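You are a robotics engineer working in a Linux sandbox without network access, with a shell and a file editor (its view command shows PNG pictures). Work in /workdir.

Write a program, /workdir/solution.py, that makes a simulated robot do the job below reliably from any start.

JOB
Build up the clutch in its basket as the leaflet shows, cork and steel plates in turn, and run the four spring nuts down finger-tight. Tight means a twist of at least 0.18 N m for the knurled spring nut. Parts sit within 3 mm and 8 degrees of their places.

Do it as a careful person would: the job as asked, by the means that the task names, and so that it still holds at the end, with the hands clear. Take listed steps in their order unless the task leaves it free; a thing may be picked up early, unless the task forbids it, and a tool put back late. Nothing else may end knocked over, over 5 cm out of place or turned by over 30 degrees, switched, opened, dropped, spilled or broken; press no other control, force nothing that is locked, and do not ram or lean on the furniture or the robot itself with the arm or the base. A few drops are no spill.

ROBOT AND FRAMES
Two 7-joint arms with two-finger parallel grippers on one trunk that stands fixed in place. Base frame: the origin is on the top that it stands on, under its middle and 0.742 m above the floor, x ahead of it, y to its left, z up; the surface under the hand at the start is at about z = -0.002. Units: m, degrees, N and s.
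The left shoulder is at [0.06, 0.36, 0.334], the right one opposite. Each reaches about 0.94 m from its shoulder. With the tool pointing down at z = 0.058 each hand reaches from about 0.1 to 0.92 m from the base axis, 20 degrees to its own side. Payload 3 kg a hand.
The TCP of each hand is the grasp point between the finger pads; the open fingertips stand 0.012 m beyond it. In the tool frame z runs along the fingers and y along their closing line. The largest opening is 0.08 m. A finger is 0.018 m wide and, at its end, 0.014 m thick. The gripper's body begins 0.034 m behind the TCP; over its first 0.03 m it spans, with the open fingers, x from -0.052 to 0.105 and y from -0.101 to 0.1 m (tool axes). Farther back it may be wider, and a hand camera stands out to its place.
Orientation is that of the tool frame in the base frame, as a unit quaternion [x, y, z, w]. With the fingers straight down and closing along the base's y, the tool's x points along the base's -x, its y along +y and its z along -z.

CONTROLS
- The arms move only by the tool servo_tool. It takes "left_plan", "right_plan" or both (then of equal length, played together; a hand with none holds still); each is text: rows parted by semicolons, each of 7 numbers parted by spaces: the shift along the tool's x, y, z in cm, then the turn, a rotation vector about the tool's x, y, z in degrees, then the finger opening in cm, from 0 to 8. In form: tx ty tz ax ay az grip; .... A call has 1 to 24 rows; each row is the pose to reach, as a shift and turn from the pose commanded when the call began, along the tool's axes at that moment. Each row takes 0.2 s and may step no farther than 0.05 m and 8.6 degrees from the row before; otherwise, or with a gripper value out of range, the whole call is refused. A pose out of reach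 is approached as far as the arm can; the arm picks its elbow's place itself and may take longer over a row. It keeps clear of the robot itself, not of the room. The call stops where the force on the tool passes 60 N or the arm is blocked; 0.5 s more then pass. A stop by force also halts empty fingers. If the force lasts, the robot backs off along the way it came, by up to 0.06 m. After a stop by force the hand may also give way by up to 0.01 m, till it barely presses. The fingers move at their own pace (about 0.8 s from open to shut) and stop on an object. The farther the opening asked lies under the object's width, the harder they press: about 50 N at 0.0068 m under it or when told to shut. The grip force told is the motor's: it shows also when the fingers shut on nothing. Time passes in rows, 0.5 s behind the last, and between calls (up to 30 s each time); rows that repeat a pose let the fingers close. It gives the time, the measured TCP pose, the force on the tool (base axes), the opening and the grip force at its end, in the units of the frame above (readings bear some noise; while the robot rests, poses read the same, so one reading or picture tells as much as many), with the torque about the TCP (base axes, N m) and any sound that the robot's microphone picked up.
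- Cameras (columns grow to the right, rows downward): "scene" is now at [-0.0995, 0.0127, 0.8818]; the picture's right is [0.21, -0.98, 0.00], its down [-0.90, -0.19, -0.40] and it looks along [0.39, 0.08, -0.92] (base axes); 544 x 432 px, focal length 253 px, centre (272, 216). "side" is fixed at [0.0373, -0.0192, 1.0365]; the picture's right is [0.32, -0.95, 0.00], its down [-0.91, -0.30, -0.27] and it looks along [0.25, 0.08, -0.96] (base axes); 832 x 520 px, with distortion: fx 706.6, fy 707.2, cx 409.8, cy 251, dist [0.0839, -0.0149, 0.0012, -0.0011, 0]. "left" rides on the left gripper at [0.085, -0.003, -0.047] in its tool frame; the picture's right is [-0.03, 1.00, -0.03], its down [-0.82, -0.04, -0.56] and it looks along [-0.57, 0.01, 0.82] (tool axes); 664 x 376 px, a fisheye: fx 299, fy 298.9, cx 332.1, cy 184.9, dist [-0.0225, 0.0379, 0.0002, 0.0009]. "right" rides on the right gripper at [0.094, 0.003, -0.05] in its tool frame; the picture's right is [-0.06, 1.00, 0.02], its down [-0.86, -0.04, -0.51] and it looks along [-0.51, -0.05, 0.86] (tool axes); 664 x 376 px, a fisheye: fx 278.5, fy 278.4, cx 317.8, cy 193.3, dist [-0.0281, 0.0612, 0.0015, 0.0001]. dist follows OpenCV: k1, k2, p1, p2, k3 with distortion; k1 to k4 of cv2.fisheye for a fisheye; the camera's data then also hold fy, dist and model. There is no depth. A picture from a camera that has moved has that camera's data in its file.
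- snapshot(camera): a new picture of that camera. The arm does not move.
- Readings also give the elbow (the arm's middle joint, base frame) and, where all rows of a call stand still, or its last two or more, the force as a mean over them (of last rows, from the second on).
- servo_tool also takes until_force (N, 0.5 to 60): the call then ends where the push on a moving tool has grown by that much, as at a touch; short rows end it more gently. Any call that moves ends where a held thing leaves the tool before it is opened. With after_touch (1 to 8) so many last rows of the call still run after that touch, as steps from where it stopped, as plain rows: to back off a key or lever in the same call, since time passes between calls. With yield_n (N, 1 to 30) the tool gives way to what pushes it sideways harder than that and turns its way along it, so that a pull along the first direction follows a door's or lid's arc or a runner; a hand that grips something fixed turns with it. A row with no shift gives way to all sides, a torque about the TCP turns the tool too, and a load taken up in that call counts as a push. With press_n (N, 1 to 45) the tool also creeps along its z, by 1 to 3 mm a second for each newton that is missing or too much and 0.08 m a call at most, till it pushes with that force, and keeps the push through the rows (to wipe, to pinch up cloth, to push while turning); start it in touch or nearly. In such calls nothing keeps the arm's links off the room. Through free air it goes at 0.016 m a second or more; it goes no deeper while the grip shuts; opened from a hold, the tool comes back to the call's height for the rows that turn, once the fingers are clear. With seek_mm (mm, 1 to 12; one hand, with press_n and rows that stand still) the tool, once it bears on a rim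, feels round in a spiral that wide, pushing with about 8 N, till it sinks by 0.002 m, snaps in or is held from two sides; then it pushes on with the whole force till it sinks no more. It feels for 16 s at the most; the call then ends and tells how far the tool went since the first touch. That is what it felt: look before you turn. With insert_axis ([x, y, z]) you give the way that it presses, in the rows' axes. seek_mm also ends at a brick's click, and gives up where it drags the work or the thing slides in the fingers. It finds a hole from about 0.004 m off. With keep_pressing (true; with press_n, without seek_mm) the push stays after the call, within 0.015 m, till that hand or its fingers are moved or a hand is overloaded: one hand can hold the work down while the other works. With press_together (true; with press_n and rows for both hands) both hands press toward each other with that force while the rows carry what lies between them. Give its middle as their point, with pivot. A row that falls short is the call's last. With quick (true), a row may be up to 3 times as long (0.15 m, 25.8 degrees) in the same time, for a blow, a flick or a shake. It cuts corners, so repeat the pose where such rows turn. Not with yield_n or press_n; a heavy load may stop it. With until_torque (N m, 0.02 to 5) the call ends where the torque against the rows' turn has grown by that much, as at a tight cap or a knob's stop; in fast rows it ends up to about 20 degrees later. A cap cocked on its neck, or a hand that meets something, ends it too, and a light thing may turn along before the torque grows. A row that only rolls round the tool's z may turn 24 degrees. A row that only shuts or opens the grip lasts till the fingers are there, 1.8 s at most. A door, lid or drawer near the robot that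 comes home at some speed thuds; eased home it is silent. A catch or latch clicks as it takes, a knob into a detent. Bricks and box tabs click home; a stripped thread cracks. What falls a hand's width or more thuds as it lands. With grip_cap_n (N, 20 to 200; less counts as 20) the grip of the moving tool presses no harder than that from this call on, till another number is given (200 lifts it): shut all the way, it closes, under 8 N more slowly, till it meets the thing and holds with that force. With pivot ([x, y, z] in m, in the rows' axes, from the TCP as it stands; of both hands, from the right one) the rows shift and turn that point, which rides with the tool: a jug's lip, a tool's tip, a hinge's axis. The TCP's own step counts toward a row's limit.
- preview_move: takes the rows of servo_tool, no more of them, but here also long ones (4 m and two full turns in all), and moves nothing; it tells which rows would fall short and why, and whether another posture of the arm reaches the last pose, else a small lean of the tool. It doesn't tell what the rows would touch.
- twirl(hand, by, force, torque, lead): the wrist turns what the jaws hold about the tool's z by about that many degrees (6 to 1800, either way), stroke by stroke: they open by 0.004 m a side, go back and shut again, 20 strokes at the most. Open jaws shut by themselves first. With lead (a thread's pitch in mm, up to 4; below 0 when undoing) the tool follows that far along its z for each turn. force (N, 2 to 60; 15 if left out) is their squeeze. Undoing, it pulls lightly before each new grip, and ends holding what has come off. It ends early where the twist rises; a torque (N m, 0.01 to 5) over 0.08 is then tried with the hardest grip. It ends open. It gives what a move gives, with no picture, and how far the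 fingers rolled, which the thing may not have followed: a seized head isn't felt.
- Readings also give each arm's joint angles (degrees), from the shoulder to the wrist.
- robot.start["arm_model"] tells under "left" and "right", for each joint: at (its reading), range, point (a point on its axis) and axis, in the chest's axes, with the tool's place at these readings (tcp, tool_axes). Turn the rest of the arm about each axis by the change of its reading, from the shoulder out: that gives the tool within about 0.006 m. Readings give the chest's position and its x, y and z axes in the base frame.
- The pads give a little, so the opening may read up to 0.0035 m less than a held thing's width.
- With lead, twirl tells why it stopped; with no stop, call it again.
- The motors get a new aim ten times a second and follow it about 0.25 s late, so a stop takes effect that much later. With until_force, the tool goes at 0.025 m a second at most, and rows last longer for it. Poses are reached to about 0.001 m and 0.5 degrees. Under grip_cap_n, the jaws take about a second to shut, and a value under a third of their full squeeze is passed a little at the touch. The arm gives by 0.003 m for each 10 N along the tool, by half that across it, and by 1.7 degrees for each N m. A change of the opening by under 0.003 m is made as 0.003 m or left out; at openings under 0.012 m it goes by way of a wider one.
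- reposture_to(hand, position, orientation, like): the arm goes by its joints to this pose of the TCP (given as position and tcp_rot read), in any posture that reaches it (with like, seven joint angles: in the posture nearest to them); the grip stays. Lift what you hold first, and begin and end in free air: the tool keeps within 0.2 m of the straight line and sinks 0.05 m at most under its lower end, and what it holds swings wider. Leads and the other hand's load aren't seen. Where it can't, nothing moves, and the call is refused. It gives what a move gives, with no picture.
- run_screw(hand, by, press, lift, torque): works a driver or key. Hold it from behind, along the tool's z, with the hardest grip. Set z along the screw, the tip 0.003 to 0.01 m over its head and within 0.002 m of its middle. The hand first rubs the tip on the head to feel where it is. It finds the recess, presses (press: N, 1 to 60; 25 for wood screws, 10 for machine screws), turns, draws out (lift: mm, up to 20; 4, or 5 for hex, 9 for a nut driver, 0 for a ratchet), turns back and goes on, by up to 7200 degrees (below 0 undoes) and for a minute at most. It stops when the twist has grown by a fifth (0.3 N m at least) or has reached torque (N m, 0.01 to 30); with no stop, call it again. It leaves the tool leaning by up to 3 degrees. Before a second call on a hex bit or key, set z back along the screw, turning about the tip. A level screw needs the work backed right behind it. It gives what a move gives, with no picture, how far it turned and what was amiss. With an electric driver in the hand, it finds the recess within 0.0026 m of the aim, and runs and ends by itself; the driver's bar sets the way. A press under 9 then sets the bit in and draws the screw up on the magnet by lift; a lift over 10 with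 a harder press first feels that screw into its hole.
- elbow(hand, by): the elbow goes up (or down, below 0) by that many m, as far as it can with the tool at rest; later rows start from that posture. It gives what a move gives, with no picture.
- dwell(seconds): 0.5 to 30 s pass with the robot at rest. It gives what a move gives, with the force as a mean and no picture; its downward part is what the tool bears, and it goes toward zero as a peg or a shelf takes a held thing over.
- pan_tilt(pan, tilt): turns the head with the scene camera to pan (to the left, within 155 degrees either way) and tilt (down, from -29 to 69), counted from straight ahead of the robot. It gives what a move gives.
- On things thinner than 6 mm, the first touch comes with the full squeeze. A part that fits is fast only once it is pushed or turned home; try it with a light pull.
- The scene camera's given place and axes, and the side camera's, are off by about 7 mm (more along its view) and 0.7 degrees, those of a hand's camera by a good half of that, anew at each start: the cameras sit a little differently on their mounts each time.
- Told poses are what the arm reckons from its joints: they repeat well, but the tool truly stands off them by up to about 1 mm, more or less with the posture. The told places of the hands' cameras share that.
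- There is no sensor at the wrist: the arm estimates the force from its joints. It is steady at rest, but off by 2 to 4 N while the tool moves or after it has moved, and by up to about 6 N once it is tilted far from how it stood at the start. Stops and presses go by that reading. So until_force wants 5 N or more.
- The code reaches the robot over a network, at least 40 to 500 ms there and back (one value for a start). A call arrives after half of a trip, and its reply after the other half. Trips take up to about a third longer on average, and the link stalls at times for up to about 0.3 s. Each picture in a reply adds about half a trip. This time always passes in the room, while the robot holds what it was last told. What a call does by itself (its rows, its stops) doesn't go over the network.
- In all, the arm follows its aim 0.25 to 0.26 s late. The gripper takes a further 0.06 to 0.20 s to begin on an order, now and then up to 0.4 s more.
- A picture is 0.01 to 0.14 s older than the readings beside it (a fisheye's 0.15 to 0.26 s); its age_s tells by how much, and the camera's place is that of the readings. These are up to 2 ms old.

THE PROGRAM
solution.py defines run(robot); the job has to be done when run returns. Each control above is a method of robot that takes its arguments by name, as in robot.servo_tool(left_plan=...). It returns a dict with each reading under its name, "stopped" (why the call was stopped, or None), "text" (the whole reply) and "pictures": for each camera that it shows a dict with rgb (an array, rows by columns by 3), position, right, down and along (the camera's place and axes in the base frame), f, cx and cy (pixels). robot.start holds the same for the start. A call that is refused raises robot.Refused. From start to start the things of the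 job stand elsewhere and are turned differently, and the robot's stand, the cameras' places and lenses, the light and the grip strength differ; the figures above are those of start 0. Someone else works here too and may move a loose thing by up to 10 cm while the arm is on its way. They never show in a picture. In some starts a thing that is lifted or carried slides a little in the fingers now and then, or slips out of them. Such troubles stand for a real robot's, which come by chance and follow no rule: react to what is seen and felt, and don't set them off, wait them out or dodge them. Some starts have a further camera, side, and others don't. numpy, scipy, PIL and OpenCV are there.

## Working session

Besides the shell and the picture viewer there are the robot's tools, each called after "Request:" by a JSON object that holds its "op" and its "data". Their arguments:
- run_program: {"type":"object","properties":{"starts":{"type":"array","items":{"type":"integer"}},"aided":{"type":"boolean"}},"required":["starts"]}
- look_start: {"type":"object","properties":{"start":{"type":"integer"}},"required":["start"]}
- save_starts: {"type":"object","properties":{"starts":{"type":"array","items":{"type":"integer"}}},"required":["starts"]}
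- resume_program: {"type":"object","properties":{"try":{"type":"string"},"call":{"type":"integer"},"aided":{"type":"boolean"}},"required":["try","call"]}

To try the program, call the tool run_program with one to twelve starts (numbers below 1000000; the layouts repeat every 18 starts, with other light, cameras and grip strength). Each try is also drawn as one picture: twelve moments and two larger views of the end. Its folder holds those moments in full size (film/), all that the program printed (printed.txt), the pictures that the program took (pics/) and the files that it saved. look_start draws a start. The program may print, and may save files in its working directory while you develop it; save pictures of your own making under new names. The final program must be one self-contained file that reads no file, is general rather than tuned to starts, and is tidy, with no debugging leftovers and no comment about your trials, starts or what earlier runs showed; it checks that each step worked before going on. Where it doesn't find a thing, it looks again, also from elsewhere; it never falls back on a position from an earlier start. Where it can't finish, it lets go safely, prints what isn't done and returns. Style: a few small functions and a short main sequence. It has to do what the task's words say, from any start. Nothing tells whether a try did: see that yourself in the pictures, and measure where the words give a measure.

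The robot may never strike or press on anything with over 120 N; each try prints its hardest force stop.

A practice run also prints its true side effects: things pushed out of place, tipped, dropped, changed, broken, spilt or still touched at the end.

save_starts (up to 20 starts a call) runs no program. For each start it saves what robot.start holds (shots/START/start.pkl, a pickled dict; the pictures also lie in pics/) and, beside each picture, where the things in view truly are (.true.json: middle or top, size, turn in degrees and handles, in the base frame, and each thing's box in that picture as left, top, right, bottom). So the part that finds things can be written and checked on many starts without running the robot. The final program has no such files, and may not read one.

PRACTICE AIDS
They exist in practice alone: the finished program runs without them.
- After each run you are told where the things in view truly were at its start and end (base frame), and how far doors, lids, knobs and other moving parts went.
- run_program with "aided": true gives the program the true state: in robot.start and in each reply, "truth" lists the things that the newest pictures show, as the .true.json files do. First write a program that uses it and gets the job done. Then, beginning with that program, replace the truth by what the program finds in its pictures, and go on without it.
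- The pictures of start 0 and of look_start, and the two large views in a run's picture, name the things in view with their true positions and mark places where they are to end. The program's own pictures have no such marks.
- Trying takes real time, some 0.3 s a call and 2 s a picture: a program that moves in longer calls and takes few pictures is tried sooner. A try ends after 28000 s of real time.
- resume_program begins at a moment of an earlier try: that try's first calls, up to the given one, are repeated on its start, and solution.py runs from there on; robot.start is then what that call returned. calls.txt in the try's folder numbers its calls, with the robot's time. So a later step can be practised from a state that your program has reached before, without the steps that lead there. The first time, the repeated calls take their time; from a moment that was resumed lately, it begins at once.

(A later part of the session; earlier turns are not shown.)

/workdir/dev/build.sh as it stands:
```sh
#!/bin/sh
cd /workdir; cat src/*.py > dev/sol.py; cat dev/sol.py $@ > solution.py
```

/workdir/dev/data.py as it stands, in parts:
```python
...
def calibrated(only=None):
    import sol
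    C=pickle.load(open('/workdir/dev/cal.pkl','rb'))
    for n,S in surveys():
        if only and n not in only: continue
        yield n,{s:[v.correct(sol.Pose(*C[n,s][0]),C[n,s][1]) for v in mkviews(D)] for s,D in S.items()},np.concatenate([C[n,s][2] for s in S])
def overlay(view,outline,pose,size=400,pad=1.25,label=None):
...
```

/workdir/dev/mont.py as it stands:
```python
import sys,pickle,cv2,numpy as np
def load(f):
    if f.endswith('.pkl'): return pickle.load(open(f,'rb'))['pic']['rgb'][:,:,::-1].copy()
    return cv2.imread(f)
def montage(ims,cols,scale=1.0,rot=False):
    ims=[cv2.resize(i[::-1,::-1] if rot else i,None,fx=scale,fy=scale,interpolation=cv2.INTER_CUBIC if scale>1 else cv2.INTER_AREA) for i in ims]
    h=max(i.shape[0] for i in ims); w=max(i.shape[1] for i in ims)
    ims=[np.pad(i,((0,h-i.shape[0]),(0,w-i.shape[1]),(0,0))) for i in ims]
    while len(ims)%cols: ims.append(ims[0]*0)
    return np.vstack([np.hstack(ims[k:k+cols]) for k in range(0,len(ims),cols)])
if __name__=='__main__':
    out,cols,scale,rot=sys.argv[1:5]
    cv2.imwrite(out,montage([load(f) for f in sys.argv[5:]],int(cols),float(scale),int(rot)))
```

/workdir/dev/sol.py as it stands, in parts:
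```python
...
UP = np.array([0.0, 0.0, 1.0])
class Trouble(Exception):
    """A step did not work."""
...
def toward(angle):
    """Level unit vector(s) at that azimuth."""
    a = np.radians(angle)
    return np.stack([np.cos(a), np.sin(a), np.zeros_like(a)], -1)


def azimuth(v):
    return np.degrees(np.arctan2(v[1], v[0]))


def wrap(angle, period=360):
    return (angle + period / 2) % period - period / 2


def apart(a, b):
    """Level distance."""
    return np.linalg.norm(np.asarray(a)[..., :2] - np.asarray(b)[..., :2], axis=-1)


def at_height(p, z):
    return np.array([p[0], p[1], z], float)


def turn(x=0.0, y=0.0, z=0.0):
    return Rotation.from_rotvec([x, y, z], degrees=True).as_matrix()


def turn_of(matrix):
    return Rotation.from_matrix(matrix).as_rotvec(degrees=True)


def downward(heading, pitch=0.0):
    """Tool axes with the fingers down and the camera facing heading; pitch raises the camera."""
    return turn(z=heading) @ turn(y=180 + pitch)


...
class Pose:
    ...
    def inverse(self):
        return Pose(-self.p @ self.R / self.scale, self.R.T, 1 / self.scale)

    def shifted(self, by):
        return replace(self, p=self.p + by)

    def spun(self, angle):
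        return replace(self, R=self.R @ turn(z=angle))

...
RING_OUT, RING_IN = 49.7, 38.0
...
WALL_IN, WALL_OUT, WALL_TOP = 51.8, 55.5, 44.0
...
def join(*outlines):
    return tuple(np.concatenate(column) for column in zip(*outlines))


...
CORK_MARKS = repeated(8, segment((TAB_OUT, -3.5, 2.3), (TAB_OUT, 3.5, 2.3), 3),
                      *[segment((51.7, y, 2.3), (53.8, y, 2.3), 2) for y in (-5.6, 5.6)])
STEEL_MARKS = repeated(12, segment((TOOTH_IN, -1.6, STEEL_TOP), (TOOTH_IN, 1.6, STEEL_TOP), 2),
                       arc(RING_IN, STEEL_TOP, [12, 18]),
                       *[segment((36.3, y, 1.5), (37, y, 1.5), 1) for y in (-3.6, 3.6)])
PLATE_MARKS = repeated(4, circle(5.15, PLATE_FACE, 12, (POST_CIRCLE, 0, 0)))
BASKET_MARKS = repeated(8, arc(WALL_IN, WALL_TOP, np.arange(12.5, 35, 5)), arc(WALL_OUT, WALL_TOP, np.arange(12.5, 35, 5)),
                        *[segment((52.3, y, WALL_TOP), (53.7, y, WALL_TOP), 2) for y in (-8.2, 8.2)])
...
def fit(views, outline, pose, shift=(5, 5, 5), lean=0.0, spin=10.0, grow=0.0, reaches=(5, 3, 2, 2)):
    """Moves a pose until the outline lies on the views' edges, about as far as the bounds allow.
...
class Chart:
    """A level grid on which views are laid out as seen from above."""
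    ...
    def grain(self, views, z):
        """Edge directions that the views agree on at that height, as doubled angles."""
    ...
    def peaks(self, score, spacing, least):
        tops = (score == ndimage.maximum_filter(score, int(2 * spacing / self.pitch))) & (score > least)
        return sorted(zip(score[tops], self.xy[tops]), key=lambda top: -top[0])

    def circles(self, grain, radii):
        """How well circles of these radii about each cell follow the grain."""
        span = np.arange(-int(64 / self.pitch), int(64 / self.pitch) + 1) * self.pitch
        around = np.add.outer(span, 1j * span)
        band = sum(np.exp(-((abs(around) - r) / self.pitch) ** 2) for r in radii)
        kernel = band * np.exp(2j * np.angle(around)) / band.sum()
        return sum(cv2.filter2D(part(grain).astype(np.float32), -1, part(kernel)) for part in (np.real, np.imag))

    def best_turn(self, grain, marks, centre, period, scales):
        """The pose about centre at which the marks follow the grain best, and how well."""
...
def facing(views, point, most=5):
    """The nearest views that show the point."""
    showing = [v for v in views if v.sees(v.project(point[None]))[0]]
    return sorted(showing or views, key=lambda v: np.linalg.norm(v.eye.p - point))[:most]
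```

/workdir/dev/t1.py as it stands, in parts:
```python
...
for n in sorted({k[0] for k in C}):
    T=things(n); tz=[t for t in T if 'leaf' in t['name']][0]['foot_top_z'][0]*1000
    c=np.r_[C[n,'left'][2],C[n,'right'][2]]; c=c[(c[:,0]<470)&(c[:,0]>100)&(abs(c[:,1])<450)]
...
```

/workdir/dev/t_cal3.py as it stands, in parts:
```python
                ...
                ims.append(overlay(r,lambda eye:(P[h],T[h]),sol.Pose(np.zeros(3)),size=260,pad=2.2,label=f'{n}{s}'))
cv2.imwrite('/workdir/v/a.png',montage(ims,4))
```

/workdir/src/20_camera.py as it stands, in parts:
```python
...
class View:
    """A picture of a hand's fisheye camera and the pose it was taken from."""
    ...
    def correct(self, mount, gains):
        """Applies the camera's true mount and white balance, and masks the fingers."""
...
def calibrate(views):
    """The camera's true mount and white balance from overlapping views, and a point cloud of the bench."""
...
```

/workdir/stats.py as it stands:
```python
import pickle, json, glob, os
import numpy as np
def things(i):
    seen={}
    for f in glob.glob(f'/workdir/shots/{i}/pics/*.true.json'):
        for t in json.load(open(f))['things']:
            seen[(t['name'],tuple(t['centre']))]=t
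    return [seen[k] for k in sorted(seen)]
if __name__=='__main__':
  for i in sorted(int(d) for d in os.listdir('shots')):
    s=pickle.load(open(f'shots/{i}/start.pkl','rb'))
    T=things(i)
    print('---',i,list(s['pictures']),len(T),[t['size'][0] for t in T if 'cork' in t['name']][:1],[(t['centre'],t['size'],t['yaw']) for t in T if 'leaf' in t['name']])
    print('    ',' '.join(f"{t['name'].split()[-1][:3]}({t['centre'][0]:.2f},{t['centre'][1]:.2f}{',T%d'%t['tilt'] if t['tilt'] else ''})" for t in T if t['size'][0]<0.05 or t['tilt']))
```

```bash
cd /workdir/dev; cat > t2.py <<'E'
from data import *
from sol import *
import time
ims=[]
for n,V,cloud in calibrated():
    T=things(n); tz=[t for t in T if 'leaf' in t['name']][0]['foot_top_z'][0]*1000
    views=V['left']+V['right']; t0=time.time()
    z=np.median(cloud[(cloud[:,2]>-20)&(cloud[:,2]<45),2])
    chart=Chart((100,-420),(560,520),1.5)
    g=chart.grain(views,z)
    scales=np.arange(.94,1.13,.02)
    S=[chart.circles(g,[RING_IN*k,RING_OUT*k]) for k in scales]
    k=int(np.argmax([sum(p[0] for p in chart.peaks(s,60,0)[:5]) for s in S])); scale=scales[k]
    line=''
    for sc,xy in chart.peaks(chart.circles(g,[RING_OUT*scale])+S[k],80,0.05)[:9]:
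        r=[chart.best_turn(g,m,at_height(xy,z),p,[scale-.01,scale,scale+.01])[1] for m,p in ((CORK_MARKS,45),(STEEL_MARKS,30),(PLATE_MARKS,90))]
        t=min(T,key=lambda t:apart(np.array(t['centre'])*1000,xy)); d=apart(np.array(t['centre'])*1000,xy)
        line+=' %s%.2f[%d %d %d]'%(t['name'][0] if d<5 else '-',sc,*np.array(r)*100)
    gb=chart.grain(views,z-21+WALL_TOP*scale)
    B=[(round(float(sc),2),xy,round(float(chart.best_turn(gb,BASKET_MARKS,at_height(xy,z),45,[scale-.01,scale,scale+.01])[1]),2)) for sc,xy in chart.peaks(chart.circles(gb,[WALL_IN*scale,WALL_OUT*scale]),60,0)[:2]]
    print(n,'%.1f %.2f %.3f'%(z-tz,scale,[t['size'][0] for t in T if 'cork' in t['name']][0]/.111),line,'\n     ',B,round(time.time()-t0,1))
    if n in (0,21): ims+=[(np.clip(abs(a),0,1)*255).astype(np.uint8)[::-1,::-1,None].repeat(3,2) for a in (g,gb)]
cv2.imwrite('/workdir/v/a.png',montage(ims,2))
E
python t2.py
```

```text
0 21.8 1.00 1.000  t1.36[-7 35 9] p1.29[-9 10 76] t1.23[-5 30 6] c1.13[76 17 6] c1.09[63 18 6] c0.88[65 18 9] -0.58[22 9 5] -0.43[1 10 8] -0.34[2 10 7] 
      [(0.39, array([247.,  72.]), 0.6), (0.2, array([386.5, 357. ]), 0.12)] 1.3
2 22.8 1.02 1.018  t1.24[-4 33 6] p1.23[-6 10 75] t1.08[-4 29 6] c1.03[46 17 6] c0.95[65 17 6] c0.95[66 18 7] -0.59[24 10 5] -0.44[2 8 10] -0.34[1 6 8] 
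      [(0.37, array([262. ,  28.5]), 0.57), (0.18, array([ 517., -237.]), 0.08)] 1.3
4 21.9 1.02 1.009  p1.34[-3 12 77] t1.24[-3 32 6] c1.15[80 19 8] c1.10[41 19 8] c1.10[61 18 6] t1.06[-4 28 7] -0.46[14 8 6] -0.42[0 9 10] -0.34[1 6 9] 
      [(0.31, array([283. ,  10.5]), 0.47), (0.2, array([ 521.5, -199.5]), 0.11)] 1.2
19 22.6 1.02 1.018  p1.21[-6 8 73] t1.18[-3 29 7] c1.10[69 19 6] t1.10[-4 27 9] c0.96[61 18 7] c0.91[57 15 9] -0.53[17 8 5] -0.33[1 3 5] -0.33[2 8 5] 
      [(0.37, array([262.,  15.]), 0.54), (0.19, array([ 263.5, -268.5]), 0.11)] 1.3
21 22.5 1.08 1.081  t1.28[-1 32 6] p1.06[-6 9 72] t1.03[-4 26 6] c1.00[69 16 7] c0.95[48 14 7] c0.92[52 16 6] -0.48[9 8 5] -0.41[0 6 9] -0.31[0 2 5] 
      [(0.32, array([268. ,  64.5]), 0.5), (0.17, array([238. , 355.5]), 0.11)] 1.2
23 22.7 1.00 1.009  p1.30[-6 10 81] t1.25[-4 36 7] t1.19[-5 28 7] c1.17[64 20 7] c1.12[73 18 9] c0.99[65 18 5] -0.51[17 10 3] -0.35[1 4 10] -0.34[2 5 5] 
      [(0.36, array([292., -18.]), 0.48), (0.22, array([ 295., -297.]), 0.13)] 1.3
24 22.7 1.06 1.063  p1.32[-6 11 83] t1.29[-5 35 6] c1.13[78 18 5] c1.07[63 16 6] t1.03[-2 30 8] c0.96[71 16 9] -0.52[17 10 5] -0.26[0 2 7] -0.23[0 1 5] 
      [(0.35, array([304. ,  -1.5]), 0.5), (0.19, array([ 286., -285.]), 0.12)] 1.2
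26 23.1 1.06 1.063  p1.11[-6 7 71] t1.08[-5 24 8] c1.07[72 16 2] t1.03[-5 27 6] c0.94[55 16 5] c0.92[41 15 5] -0.52[21 10 6] -0.41[0 10 5] -0.34[0 6 12] 
      [(0.34, array([280.,  24.]), 0.47), (0.19, array([437.5, 291. ]), 0.1)] 1.2
28 22.5 1.06 1.072  t1.33[-2 39 5] p1.25[-10 10 77] t1.18[-7 33 8] c1.03[71 17 7] c1.00[48 18 8] c0.89[49 18 7] -0.57[6 5 0] -0.50[14 9 5] -0.34[1 7 5] 
      [(0.36, array([284.5,  76.5]), 0.5), (0.2, array([ 299.5, -214.5]), 0.12)] 1.2
29 21.3 1.00 1.000  t1.28[-6 34 9] p1.23[-9 7 71] t1.16[-4 29 9] c1.01[71 19 7] c0.99[37 16 10] c0.98[48 17 8] -0.58[20 10 7] -0.31[1 4 7] -0.29[1 3 5] 
      [(0.37, array([271. ,  76.5]), 0.52), (0.19, array([ 263.5, -213. ]), 0.1)] 1.2
30 22.6 1.08 1.081  p1.24[-4 8 78] t1.19[-2 36 5] c1.11[73 16 7] c1.08[59 18 5] t1.05[0 29 5] c0.97[51 16 7] -0.46[13 9 3] -0.40[0 4 9] -0.38[2 6 7] 
      [(0.34, array([295.,  33.]), 0.49), (0.18, array([ 274. , -250.5]), 0.1)] 1.2
32 21.6 1.08 1.072  t1.25[0 43 8] t1.25[-1 36 7] p1.14[-4 7 68] c1.10[71 15 7] c0.97[55 16 7] c0.93[61 16 9] -0.40[0 11 5] -0.39[5 6 5] -0.38[0 4 14] 
      [(0.34, array([319. , 127.5]), 0.55), (0.23, array([466. , 253.5]), 0.12)] 1.2
33 22.9 1.06 1.063  p1.19[-6 9 71] t1.13[-1 34 7] t0.94[-3 29 6] c0.88[67 16 6] c0.82[58 15 4] c0.77[64 16 6] -0.54[15 9 6] -0.37[0 8 7] -0.31[1 3 6] 
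      [(0.35, array([269.5,  84. ]), 0.47), (0.17, array([ 527.5, -102. ]), 0.08)] 1.2
35 22.9 1.04 1.045  t1.26[-7 34 9] p1.24[-10 8 75] t1.19[-6 29 8] c1.11[66 18 6] c0.96[52 17 9] c0.93[61 18 8] -0.58[23 10 6] -0.37[1 8 9] -0.34[1 3 7] 
      [(0.38, array([277. ,  49.5]), 0.55), (0.21, array([ 383.5, -246. ]), 0.12)] 1.3
37 22.2 1.02 1.018  t1.26[-5 29 7] t1.20[-4 28 6] p1.19[-8 7 64] c1.01[53 18 7] c0.90[47 14 7] c0.86[41 16 5] -0.52[14 9 5] -0.33[0 1 3] -0.33[0 7 8] 
      [(0.36, array([262.,  15.]), 0.48), (0.21, array([ 259., -270.]), 0.12)] 1.2
```

View /workdir/v/a.png

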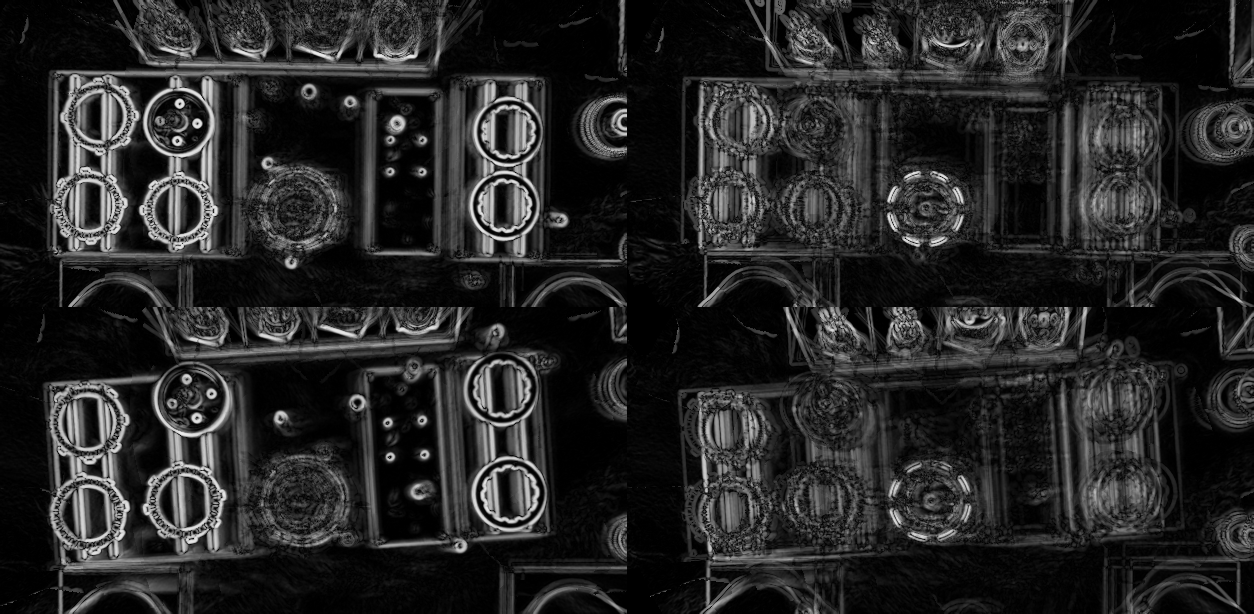

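```bash
cd /workdir/dev; cat > t3.py <<'E'
from data import *
from sol import *
import time
ims=[]; E={'c':[],'t':[],'p':[]}; K={}
OUT={'c':(cork_outline,CORK_MARKS,45),'t':(steel_outline,STEEL_MARKS,30),'p':(plate_outline,PLATE_MARKS,90)}
for n,V,cloud in calibrated():
    T=things(n); tz=[t for t in T if 'leaf' in t['name']][0]['foot_top_z'][0]*1000
    ts=[t['size'][0] for t in T if 'cork' in t['name']][0]/.111
    views=V['left']+V['right']; t0=time.time()
    z=np.median(cloud[(cloud[:,2]>-20)&(cloud[:,2]<45),2])
    chart=Chart((100,-420),(560,520),1.5)
    g=chart.grain(views,z)
    scales=np.arange(.94,1.13,.02)
    S=[chart.circles(g,[RING_IN*k,RING_OUT*k]) for k in scales]
    k=int(np.argmax([sum(p[0] for p in chart.peaks(s,60,0)[:5]) for s in S])); scale=scales[k]
    done=set(); K[n]=[]
    for sc,xy in chart.peaks(chart.circles(g,[RING_OUT*scale])+S[k],80,0.05)[:6]:
        t=min(T,key=lambda t:apart(np.array(t['centre'])*1000,xy)); c=t['name'][0]; o,m,p=OUT[c]
        P,_=chart.best_turn(g,m,at_height(xy,z-3),p,[scale-.01,scale,scale+.01])
        vs=facing(views,P.p,10)
        P,sup=fit(vs,o,P,grow=.03)
        E[c].append([*(P.p[:2]-np.array(t['centre'][:2])*1000),P.p[2]-t['foot_top_z'][0]*1000,wrap(P.heading-t['yaw'],p),(P.scale/ts-1)*100,sup])
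        K[n].append((c,P.p,P.R,P.scale))
        if n in (0,33) and c not in done: ims.append(overlay(vs[0],o,P,330)); done.add(c)
    gb=chart.grain(views,z-22+WALL_TOP*scale)
    xy=chart.peaks(chart.circles(gb,[WALL_IN*scale,WALL_OUT*scale]),60,0)[0][1]
    B,_=chart.best_turn(gb,BASKET_MARKS,at_height(xy,z-22),45,[scale])
    R=[fit(facing(views,B.p,10),basket_outline,B.spun(a),grow=.03) for a in range(0,180,45)]
    B,sup=max(R,key=lambda r:r[1]); K[n].append(('b',B.p,B.R,B.scale))
    L,Rr=[fit(V[s],basket_outline,B,grow=.03)[0] for s in V]
    print(n,B.p-[0,0,tz],'%.1f %.2f'%(wrap(B.heading,180),(B.scale/ts-1)*100),np.array([r[1] for r in R]),L.p-Rr.p,'%.2f'%wrap(L.heading-Rr.heading))
    if n in (0,33): ims.append(overlay(facing(views,B.p)[0],basket_outline,B,330))
for c in E: e=np.array(E[c]); print(c,e.mean(0),e.std(0),e.min(0),e.max(0))
cv2.imwrite('/workdir/v/a.png',montage(ims,4)); pickle.dump(K,open('kit.pkl','wb'))
E
python t3.py
```

```text
0 [246.46  72.2   -0.24] -0.8 0.75 [0.65 0.51 0.64 0.51] [ 0.02  0.27 -0.27] -0.18
2 [261.87  28.03   0.49] -4.5 0.34 [0.55 0.65 0.54 0.67] [ 0.08 -0.4   0.58] -0.50
4 [283.42  10.68  -0.1 ] -7.0 0.41 [0.51 0.62 0.51 0.63] [ 0.4   0.35 -0.81] 0.18
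19 [261.51  15.08   1.5 ] 2.7 -0.00 [0.66 0.53 0.65 0.53] [ 0.21 -0.64  0.66] 0.01
21 [268.51  65.26   0.68] 3.8 -0.05 [0.5 0.4 0.5 0.4] [-0.27 -0.48 -0.93] -0.33
23 [292.67 -18.49   0.66] 3.9 -0.12 [0.63 0.52 0.62 0.52] [-0.19 -0.32  0.02] -0.09
24 [303.6   -2.2    0.13] 1.2 0.09 [0.64 0.52 0.62 0.52] [0.06 0.34 0.39] -0.50
26 [279.38  23.43  -0.13] -6.7 0.60 [0.52 0.61 0.52 0.62] [ 0.25  0.15 -0.2 ] 0.30
28 [283.79  76.1    0.11] 4.8 -0.01 [0.58 0.47 0.57 0.47] [-0.68  0.06  0.16] -0.07
29 [270.63  77.17  -0.37] 2.2 0.30 [0.56 0.47 0.55 0.47] [ 0.19 -0.17  0.54] 0.49
30 [295.81  32.78  -0.13] -0.7 0.30 [0.52 0.63 0.52 0.63] [-0.    0.33 -0.88] 0.20
32 [319.46 127.09   0.57] -4.6 0.21 [0.49 0.6  0.5  0.61] [ 0.18 -0.39 -0.34] 0.04
33 [268.99  83.92   0.28] -2.4 0.05 [0.44 0.5  0.43 0.52] [-1.23 -0.1  -0.93] -0.21
35 [276.82  49.68   0.28] -4.0 0.74 [0.53 0.62 0.52 0.63] [-0.22 -0.39  0.35] 0.03
37 [261.68  15.11   1.54] 2.4 -0.46 [0.52 0.44 0.52 0.44] [-1.45 -1.31 -0.66] -0.27
c [ 0.07 -0.16  0.35 -0.01  0.7   0.75] [0.42 0.47 0.47 0.28 0.34 0.06] [-1.02 -0.87 -0.92 -0.52  0.1   0.6 ] [1.02 0.91 1.4  0.49 1.45 0.83]
t [ 0.01 -0.19 -0.17  5.9   1.29  0.76] [ 0.48  0.74  0.59 13.5   0.24  0.06] [ -1.18  -1.33  -1.13 -14.96   0.87   0.63] [ 1.03  2.83  1.96 15.    1.91  0.85]
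p [ 0.13  0.01 -0.69  0.06 -0.82  0.75] [0.45 0.42 0.43 0.34 0.25 0.05] [-0.84 -0.82 -1.7  -0.58 -1.2   0.67] [ 1.06  0.81 -0.11  0.47 -0.31  0.83]
```

View /workdir/v/a.png

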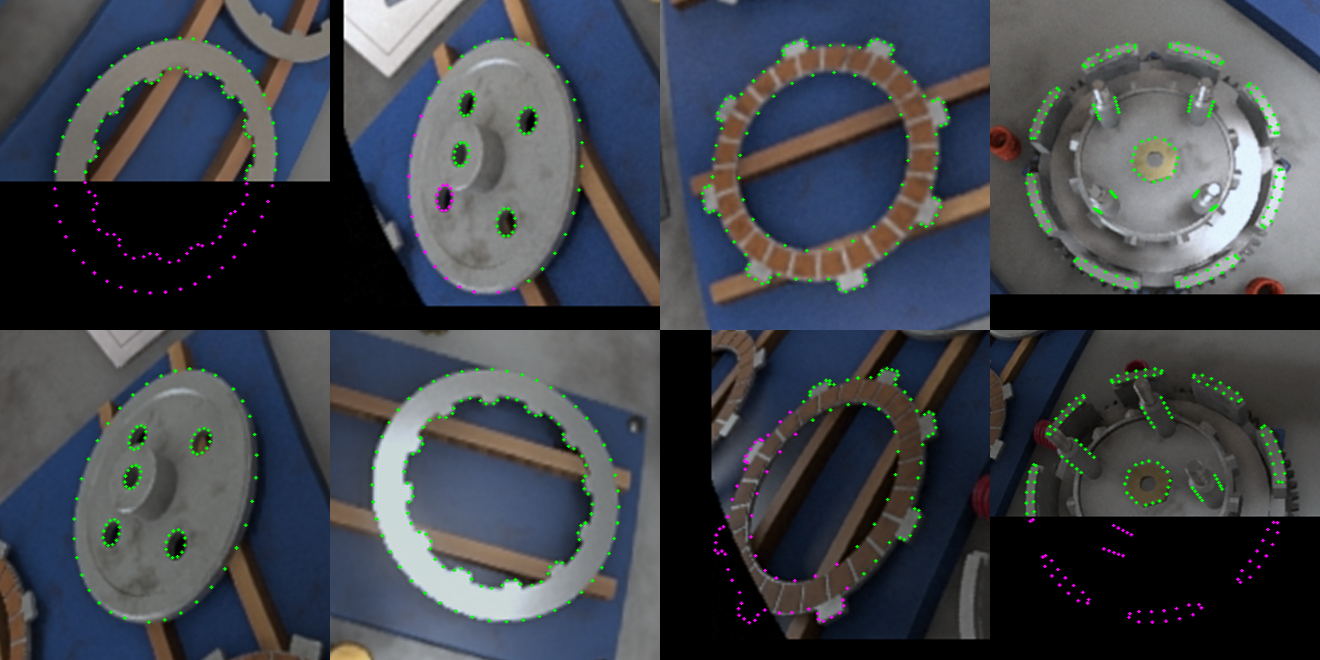

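```bash
cd /workdir; cat > src/50_arm.py <<'E'
# ---------------------------------------------------------------- arms

TIP = 12.0
WIDE_OPEN = 80.0


class Arm:
    def __init__(self, robot, side):
        self.robot, self.side = robot, side
        self.sign = 1 if side == "left" else -1
        self.shoulder = np.array([60.0, 360.0 * self.sign, 0.0])
        self.grip, self.optics = WIDE_OPEN, None
        self.read(robot.start)

    def read(self, reply):
        self.pose = Pose(np.array(reply[f"{self.side}_position"]) * 1000,
                         Rotation.from_quat(reply[f"{self.side}_tcp_rot"]).as_matrix())
        self.opening = reply[f"{self.side}_grip_width"] * 1000
        self.force = np.array(reply[f"{self.side}_ft_force"])
        return reply

    def play(self, poses, **options):
        """Runs through the poses; gives the reason if the robot stopped on the way."""
        for first in range(0, len(poses), 24):
            steps = [self.pose.inverse() @ pose for pose in poses[first:first + 24]]
            rows = [(*step.p / 10, *turn_of(step.R), self.grip / 10) for step in steps]
            plan = "; ".join(" ".join(f"{value:.4f}" for value in row) for row in rows)
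            reply = self.read(self.robot.servo_tool(**{f"{self.side}_plan": plan}, **options))
            if reply["stopped"]:
                return reply["stopped"]
        return None

    def twist(self, pose):
        """How far the wrist is rolled from the middle of its range."""
        return wrap(pose.heading - azimuth(pose.p - self.shoulder) + 45 * self.sign)

    def route(self, goal):
        """Poses up to the goal that keep off the arm's own base and within the wrist's range."""
        ends = self.pose, goal
        headings = [azimuth(e.p - self.shoulder) - 45 * self.sign + self.twist(e) for e in ends]
        leans = [turn_of(downward(h).T @ e.R) for h, e in zip(headings, ends)]
        nearest = min(310, *[apart(e.p, self.shoulder) for e in ends])
        swing = np.hypot(np.ptp(headings), np.linalg.norm(leans[1] - leans[0]))
        count = int(max(np.linalg.norm(goal.p - self.pose.p) / 28, swing / 7)) + 2
        poses = []
        for p, heading, lean in zip(*[np.linspace(*pair, count)[1:] for pair in ([e.p for e in ends], headings, leans)]):
            push = max(0, nearest - apart(p, self.shoulder)) * toward(azimuth(p - self.shoulder))
            poses.append(Pose(p + push, downward(heading) @ turn(*lean)))
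        return poses

    def go(self, goal):
        stopped = self.play(self.route(goal))
        if stopped or np.linalg.norm(self.pose.p - goal.p) > 4 or np.linalg.norm(turn_of(self.pose.R.T @ goal.R)) > 2:
            raise Trouble(stopped or f"the {self.side} hand fell short")

    def settle(self, goal):
        """Reaches a pose finely; a slight roll carries the arm through its dead band."""
        self.go(goal)
        for _ in range(3):
            if np.linalg.norm(self.pose.p - goal.p) < 0.2 and np.linalg.norm(turn_of(self.pose.R.T @ goal.R)) < 0.2:
                break
            self.play([goal.spun(1.2), goal])

    def feel(self, by, force=7, step=3.0):
        """Moves gently by that shift; tells whether it touched something on the way."""
        count = int(np.clip(np.linalg.norm(by) / step, 1, 24))
        return bool(self.play([self.pose.shifted(by * (k + 1) / count) for k in range(count)], until_force=force))

    def rise(self, z):
        if self.pose.p[2] < z - 1:
            self.go(replace(self.pose, p=at_height(self.pose.p, z)))

    def jaws(self, opening, **options):
        self.grip = float(np.clip(opening, 0, WIDE_OPEN))
        self.play([self.pose] * 2, **options)

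    def look(self):
        view = View(self.robot.snapshot(camera=self.side)["pictures"][self.side], self.pose, self.opening)
        return view.correct(*self.optics) if self.optics else view


E
cat > dev/spy.py <<'E'

# ---- dev only
import pickle,time,traceback
np.set_printoptions(precision=2,suppress=True,linewidth=200)
def log(*a): print(*a,file=open('log.txt','a'))
class Spy:
    def __init__(s,robot): s.robot=robot; s.start=robot.start; s.Refused=robot.Refused; s.n=0; s.pics=0; s.truth=robot.start.get('truth')
    def __getattr__(s,name):
        def call(**k):
            r=getattr(s.robot,name)(**k); s.n+=1; s.last=r
            if r.get('truth'): s.truth=r['truth']
            side=k.get('hand') or ('left' if 'left_plan' in k else 'right')
            o={a:b for a,b in k.items() if 'plan' not in a and a!='hand'}
            if name=='snapshot': s.pics+=1; log(f'  #{s.n} pic {s.pics}',k['camera'])
            elif side+'_position' in r and name!='preview_move':
                P=Pose(np.array(r[side+'_position'])*1000,Rotation.from_quat(r[side+'_tcp_rot']).as_matrix())
                log(f'  #{s.n} t{r["time"]:.0f}',name[:5],side[0],o or '',P.p,'h%.1f'%wrap(P.heading),turn_of(downward(P.heading).T@P.R)[:2],'F',r[side+'_ft_force'],'Mz',r[side+'_moment'][2],'w%.1f'%(r[side+'_grip_width']*1000),r[side+'_grip_force'],r.get('stopped') or '',[l for l in r['text'].split('\n') if 'sound' in l or 'heard' in l] or '')
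                if name=='twirl' or 'seek_mm' in k: log('     ',{a:b for a,b in r.items() if not a.startswith(('left','right','chest','head','text','truth','pictures'))}, [l for l in r['text'].split('\n') if not l.startswith(('left','right','chest','head','time'))])
            else: log(f'  #{s.n}',name,r['text'][:200])
            return r
        return call
_look=Arm.look
def look(s):
    v=_look(s); pickle.dump(dict(rgb=cv2.imencode('.png',v.rgb)[1],free=np.packbits(v.free),tool=(v.tool.p,v.tool.R),told=(v.told.p,v.told.R),eye=(v.eye.p,v.eye.R),opening=v.opening,focal=v.focal,centre=v.centre,lens=v.lens,side=s.side,truth=s.robot.truth,cal=bool(s.optics)),open('v%03d.pkl'%s.robot.pics,'wb')); return v
Arm.look=look
def show(P): return f'{P.p} h{wrap(P.heading):.1f} ax{P.R[:2,2]*57.3} s{P.scale:.3f}'
E
cat > dev/test1.py <<'E'
OUT={'c':(cork_outline,CORK_MARKS,45,1.007),'t':(steel_outline,STEEL_MARKS,30,1.013),'p':(plate_outline,PLATE_MARKS,90,.992)}
def park(A):
    A.rise(200); A.go(Pose(np.array([270,620*A.sign,380.]),downward(45*A.sign)))
def survey(arms):
    for A in arms: A.rise(400); park(A)
    views=[];clouds=[]
    for A in arms:
        g=A.sign; V=[]
        for x,y,z,yaw,pitch in [(.38,.32,.25,0,22),(.34,.20,.22,70,10),(.30,.08,.25,0,15),(.33,.03,.2,-150,5),(.30,.0,.22,-90,0),(.28,-.2,.22,-90,10),(.33,.03,.16,0,-15),(.28,.05,.15,-45,5),(.28,.05,.15,45,5)]:
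            A.go(Pose(np.array([x,y*g,z])*1000,downward(yaw*g,pitch))); V.append(A.look())
        *A.optics,cloud=calibrate(V); views+=[v.correct(*A.optics) for v in V]; clouds.append(cloud); park(A)
    cloud=np.concatenate(clouds)
    z=np.median(cloud[(cloud[:,2]>-20)&(cloud[:,2]<45),2])
    chart=Chart((100,-420),(560,520),1.5); g=chart.grain(views,z); scales=np.arange(.94,1.13,.02)
    S=[chart.circles(g,[RING_IN*k,RING_OUT*k]) for k in scales]
    k=int(np.argmax([sum(p[0] for p in chart.peaks(s,60,0)[:5]) for s in S])); scale=scales[k]; K=[]
    for sc,xy in chart.peaks(chart.circles(g,[RING_OUT*scale])+S[k],80,0.05)[:6]:
        r={c:chart.best_turn(g,m,at_height(xy,z-3),p,[scale-.01,scale,scale+.01]) for c,(o,m,p,_) in OUT.items()}
        c=max(r,key=lambda c:r[c][1]); P=r[c][0]
        K.append((c,fit(facing(views,P.p,10),OUT[c][0],P,grow=.03)[0]))
    gb=chart.grain(views,z-22+WALL_TOP*scale)
    xy=chart.peaks(chart.circles(gb,[WALL_IN*scale,WALL_OUT*scale]),60,0)[0][1]
    B,_=chart.best_turn(gb,BASKET_MARKS,at_height(xy,z-22),45,[scale])
    B=max([fit(facing(views,B.p,10),basket_outline,B.spun(a),grow=.03) for a in range(0,90,45)],key=lambda r:r[1])[0]
    B=B.spun(wrap(B.heading,90)-B.heading)
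    pickle.dump(dict(optics={A.side:(A.optics[0].p,A.optics[0].R,A.optics[1]) for A in arms},B=(B.p,B.R,B.scale),K=[(c,P.p,P.R,P.scale) for c,P in K]),open('state.pkl','wb'))
    return K,B
def gaze(target,heading,dist=150,pitch=0):
    R=downward(heading,pitch); return Pose(target-R@(np.array([88,0,-48])+dist*np.array([-.38,0,.925])),R)
def truth(robot,near):
    log('   TRUTH',[(t['name'][:6],t['centre'],t['tilt'],t['yaw']) for t in robot.truth if apart(np.array(t['centre'])*1000,near)<45])
E
cat > dev/test1b.py <<'E'
def run(robot):
    robot=Spy(robot); arms=[Arm(robot,'right'),Arm(robot,'left')]
    try:
        K,B=survey(arms); s=B.scale; log('basket',show(B)); last=None
        for c in 'ctctcp':
            A=arms[c!='t']
            if last and last is not A: park(last)
            last=A
            i=[k for k,e in enumerate(K) if e[0]==c][0]; P=K.pop(i)[1]; out,_,per,_=OUT[c]
            log('=====',c,show(P))
            if c=='p': r,g,dz,w=0,0,7*s,45
            else:
                r,off,dz,w={'c':(46.2*s,0,0.3,29),'t':(42.1*s,15,0.2,27)}[c]
                gs=[wrap(P.heading+off+a) for a in range(0,360,per)]
                g=max(gs,key=lambda g:min([apart(P.p+70*toward(g),Q.p) for _,Q in K]+[90])-abs(g)*.01)
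            G=min([Pose(P.p+r*toward(g)+(TIP+dz)*UP,downward(g+a)) for a in (90,-90)],key=lambda G:abs(A.twist(G)))
            if c=='p': G=min([Pose(G.p,downward(P.heading+45+a)) for a in range(0,360,90)],key=lambda G:abs(A.twist(G)))
            rel=P.inverse()@G
            A.grip=w; A.go(G.shifted(120*UP)); A.settle(G.shifted(35*UP))
            P2,sup=fit([A.look()],out,P,shift=(3,3,.3)); log('close',P2.p-P.p,sup); truth(robot,P.p); P=P2; G=P@rel
            A.settle(G.shifted(15*UP)); A.feel(G.p-A.pose.p); log('err',A.pose.p-G.p)
            A.jaws(0); held=A.pose.inverse()@P
            A.rise(130)
            if c=='p': seats=[Pose(B.p,B.R,P.scale).spun(a) for a in range(0,360,90)]
            else: seats=[Pose(B.p,B.R,P.scale).spun(a+off) for a in range(0,360,per)]
            def cost(S):
                T=S@held.inverse()
                return abs(A.twist(T)) if c=='p' else abs(abs(wrap(azimuth(T.p-B.p)-B.heading))-45)*20+abs(A.twist(T))
            S=min(seats,key=cost); Bm=B
            A.go(S.shifted(118*UP)@held.inverse())
            for h in ((84*s,50*s) if c!='p' else (80*s,)):
                S2=Bm@B.inverse()@S
                A.settle(S2.shifted(h*UP)@held.inverse()); v=A.look()
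                Q,sup=fit([v],out,A.pose@held,shift=(2,2,1),lean=4); log('held',Q.p-(A.pose@held).p,show(Q),sup); held=A.pose.inverse()@Q
                Bq,sup=fit([v],basket_outline,B,shift=(1,1,.5),spin=1,reaches=(3,2,2)); log('basket',Bq.p-B.p,Bq.heading-B.heading,sup); truth(robot,B.p)
            A.settle(S.shifted((49 if c!='p' else 80)*s*UP)@held.inverse())
            t=A.feel(-UP*(14 if c!='p' else 44*s),step=1.5); log('touch',t,'bottom',((A.pose@held).p-B.p)/s)
            A.jaws(A.opening+7); A.rise(120); A.grip=80
            A.go(gaze(B.p+35*UP,A.pose.heading,165)); A.look(); truth(robot,B.p)
    except Exception: log(traceback.format_exc()); print('FAILED')
E
dev/build.sh dev/spy.py dev/test1.py dev/test1b.py; python -c "import solution"
```

```text
(no output)
```

Request:
{"op": "run_program", "data": {"starts": [0,21,4], "aided": true}}

```text
start 0: the program ran to its end; ended at 98 s after 45 calls; force stops 0; side effects: none; picture: runs/009_start0/film.png
truly, at the start (base frame, m): cork-lined plate middle [0.244, 0.252, 0.019], turned -91.0 degrees; toothed steel plate middle [0.251, -0.239, 0.018], turned -81.0 degrees; cork-lined plate middle [0.251, 0.387, 0.019], turned -85.0 degrees; toothed steel plate middle [0.362, -0.244, 0.018], turned -106.0 degrees; cork-lined plate middle [0.385, 0.37, 0.019], turned -89.0 degrees; pressure plate middle [0.376, 0.251, 0.025], turned -94.0 degrees; brass thrust button middle [0.424, 0.056, 0.008], turned 25.0 degrees; clutch spring middle [0.315, 0.118, 0.008], turned 43.0 degrees; clutch spring middle [0.165, 0.083, 0.008], turned 96.0 degrees; clutch spring middle [0.407, -0.006, 0.008], turned 95.0 degrees; clutch spring middle [0.228, -0.325, 0.008], turned -78.0 degrees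; knurled spring nut middle [0.386, 0.147, 0.004], turned 120.0 degrees; knurled spring nut middle [0.131, -0.199, 0.004], turned 5.0 degrees; knurled spring nut middle [0.439, 0.12, 0.004], turned 47.0 degrees; knurled spring nut middle [0.373, -0.075, 0.018], turned -105.0 degrees; clutch pack leaflet middle [0.572, 0.084, 0.138], turned -91.0 degrees
truly, at the end (base frame, m): cork-lined plate middle [0.244, 0.252, 0.019], turned -91.0 degrees; toothed steel plate middle [0.251, -0.239, 0.018], turned -81.0 degrees; cork-lined plate middle [0.251, 0.387, 0.019], turned -85.0 degrees; toothed steel plate middle [0.362, -0.244, 0.018], turned -106.0 degrees; cork-lined plate middle [0.385, 0.37, 0.019], turned -89.0 degrees; pressure plate middle [0.376, 0.251, 0.025], turned -94.0 degrees; brass thrust button middle [0.424, 0.056, 0.008], turned 25.0 degrees; clutch spring middle [0.315, 0.118, 0.008], turned 43.0 degrees; clutch spring middle [0.165, 0.083, 0.008], turned 96.0 degrees; clutch spring middle [0.407, -0.006, 0.008], turned 95.0 degrees; clutch spring middle [0.228, -0.325, 0.008], turned -78.0 degrees; knurled spring nut middle [0.386, 0.147, 0.004], turned 120.0 degrees; knurled spring nut middle [0.131, -0.199, 0.004], turned 5.0 degrees; knurled spring nut middle [0.439, 0.12, 0.004], turned 47.0 degrees; knurled spring nut middle [0.373, -0.075, 0.018], turned -105.0 degrees; brass selector sleeve middle [0.329, -0.582, 0.005], turned -35.0 degrees
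FAILED

start 21: the program ran to its end; ended at 92 s after 47 calls; force stops 0; side effects: none; picture: runs/009_start21/film.png
truly, at the start (base frame, m): cork-lined plate middle [0.267, 0.243, 0.018], turned -79.0 degrees; toothed steel plate middle [0.28, -0.246, 0.017], turned -86.0 degrees; cork-lined plate middle [0.25, 0.388, 0.018], turned -79.0 degrees; toothed steel plate middle [0.438, -0.234, 0.017], turned -79.0 degrees; cork-lined plate middle [0.387, 0.389, 0.018], turned -86.0 degrees; pressure plate middle [0.422, 0.232, 0.025], turned -76.0 degrees; brass thrust button middle [0.418, -0.017, 0.008], turned -113.0 degrees; clutch spring middle [0.283, -0.11, 0.024], turned 62.0 degrees; clutch spring middle [0.202, -0.172, 0.008], turned -70.0 degrees; clutch spring middle [0.394, 0.099, 0.008], turned -134.0 degrees; clutch spring middle [0.525, -0.228, 0.008], turned 40.0 degrees; knurled spring nut middle [0.21, -0.003, 0.003], turned -122.0 degrees; knurled spring nut middle [0.466, -0.1, 0.019], turned -23.0 degrees; knurled spring nut middle [0.485, -0.31, 0.003], turned -115.0 degrees; knurled spring nut middle [0.346, 0.034, 0.003], turned -63.0 degrees; clutch pack leaflet middle [0.61, 0.054, 0.134], turned -87.0 degrees
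truly, at the end (base frame, m): cork-lined plate middle [0.267, 0.243, 0.018], turned -79.0 degrees; toothed steel plate middle [0.28, -0.246, 0.017], turned -86.0 degrees; cork-lined plate middle [0.25, 0.388, 0.018], turned -79.0 degrees; toothed steel plate middle [0.438, -0.234, 0.017], turned -79.0 degrees; cork-lined plate middle [0.387, 0.389, 0.018], turned -86.0 degrees; pressure plate middle [0.422, 0.232, 0.025], turned -76.0 degrees; brass thrust button middle [0.418, -0.017, 0.008], turned -113.0 degrees; clutch spring middle [0.283, -0.11, 0.024], turned 62.0 degrees; clutch spring middle [0.202, -0.172, 0.008], turned -70.0 degrees; clutch spring middle [0.394, 0.099, 0.008], turned -134.0 degrees; clutch spring middle [0.525, -0.228, 0.008], turned 40.0 degrees; knurled spring nut middle [0.21, -0.003, 0.003], turned -122.0 degrees; knurled spring nut middle [0.466, -0.1, 0.019], turned -23.0 degrees; knurled spring nut middle [0.485, -0.31, 0.003], turned -115.0 degrees; knurled spring nut middle [0.346, 0.034, 0.003], turned -63.0 degrees; clutch pack leaflet middle [0.61, 0.054, 0.134], turned -87.0 degrees
FAILED

start 4: the program ran to its end; ended at 140 s after 81 calls; force stops 0; side effects: none; picture: runs/009_start4/film.png
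truly, at the start (base frame, m): cork-lined plate middle [0.301, 0.194, 0.017], turned -90.0 degrees; toothed steel plate middle [0.242, -0.297, 0.016], turned -92.0 degrees; cork-lined plate middle [0.305, 0.344, 0.017], turned -102.0 degrees; toothed steel plate middle [0.399, -0.316, 0.016], turned -109.0 degrees; cork-lined plate middle [0.445, 0.293, 0.017], turned -101.0 degrees; pressure plate middle [0.436, 0.174, 0.024], turned -101.0 degrees; brass thrust button middle [0.412, 0.026, 0.007], turned 7.0 degrees; clutch spring middle [0.243, -0.378, 0.007], turned -22.0 degrees; clutch spring middle [0.388, -0.23, 0.004], turned -6.0 degrees; clutch spring middle [0.287, -0.086, 0.007], turned -81.0 degrees; clutch spring middle [0.178, -0.049, 0.007], turned 180.0 degrees; knurled spring nut middle [0.163, -0.2, 0.002], turned -137.0 degrees; knurled spring nut middle [0.136, -0.16, 0.002], turned 74.0 degrees; knurled spring nut middle [0.155, 0.097, 0.002], turned 162.0 degrees; knurled spring nut middle [0.146, -0.003, 0.002], turned -6.0 degrees; clutch pack leaflet middle [0.604, -0.051, 0.135], turned -98.0 degrees
truly, at the end (base frame, m): cork-lined plate middle [0.283, 0.01, 0.025], turned 173.0 degrees; toothed steel plate middle [0.242, -0.297, 0.016], turned -92.0 degrees; cork-lined plate middle [0.305, 0.344, 0.017], turned -102.0 degrees; toothed steel plate middle [0.399, -0.316, 0.016], turned -109.0 degrees; cork-lined plate middle [0.445, 0.293, 0.017], turned -101.0 degrees; pressure plate middle [0.436, 0.174, 0.024], turned -101.0 degrees; brass thrust button middle [0.412, 0.026, 0.007], turned 7.0 degrees; clutch spring middle [0.243, -0.378, 0.007], turned -22.0 degrees; clutch spring middle [0.388, -0.23, 0.004], turned -6.0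 degrees; clutch spring middle [0.287, -0.086, 0.007], turned -81.0 degrees; clutch spring middle [0.178, -0.049, 0.007], turned 180.0 degrees; knurled spring nut middle [0.163, -0.2, 0.002], turned -137.0 degrees; knurled spring nut middle [0.136, -0.16, 0.002], turned 74.0 degrees; knurled spring nut middle [0.155, 0.097, 0.002], turned 162.0 degrees; knurled spring nut middle [0.146, -0.003, 0.002], turned -6.0 degrees; large gear middle [0.318, -0.566, 0.006], turned -142.0 degrees
FAILED
```

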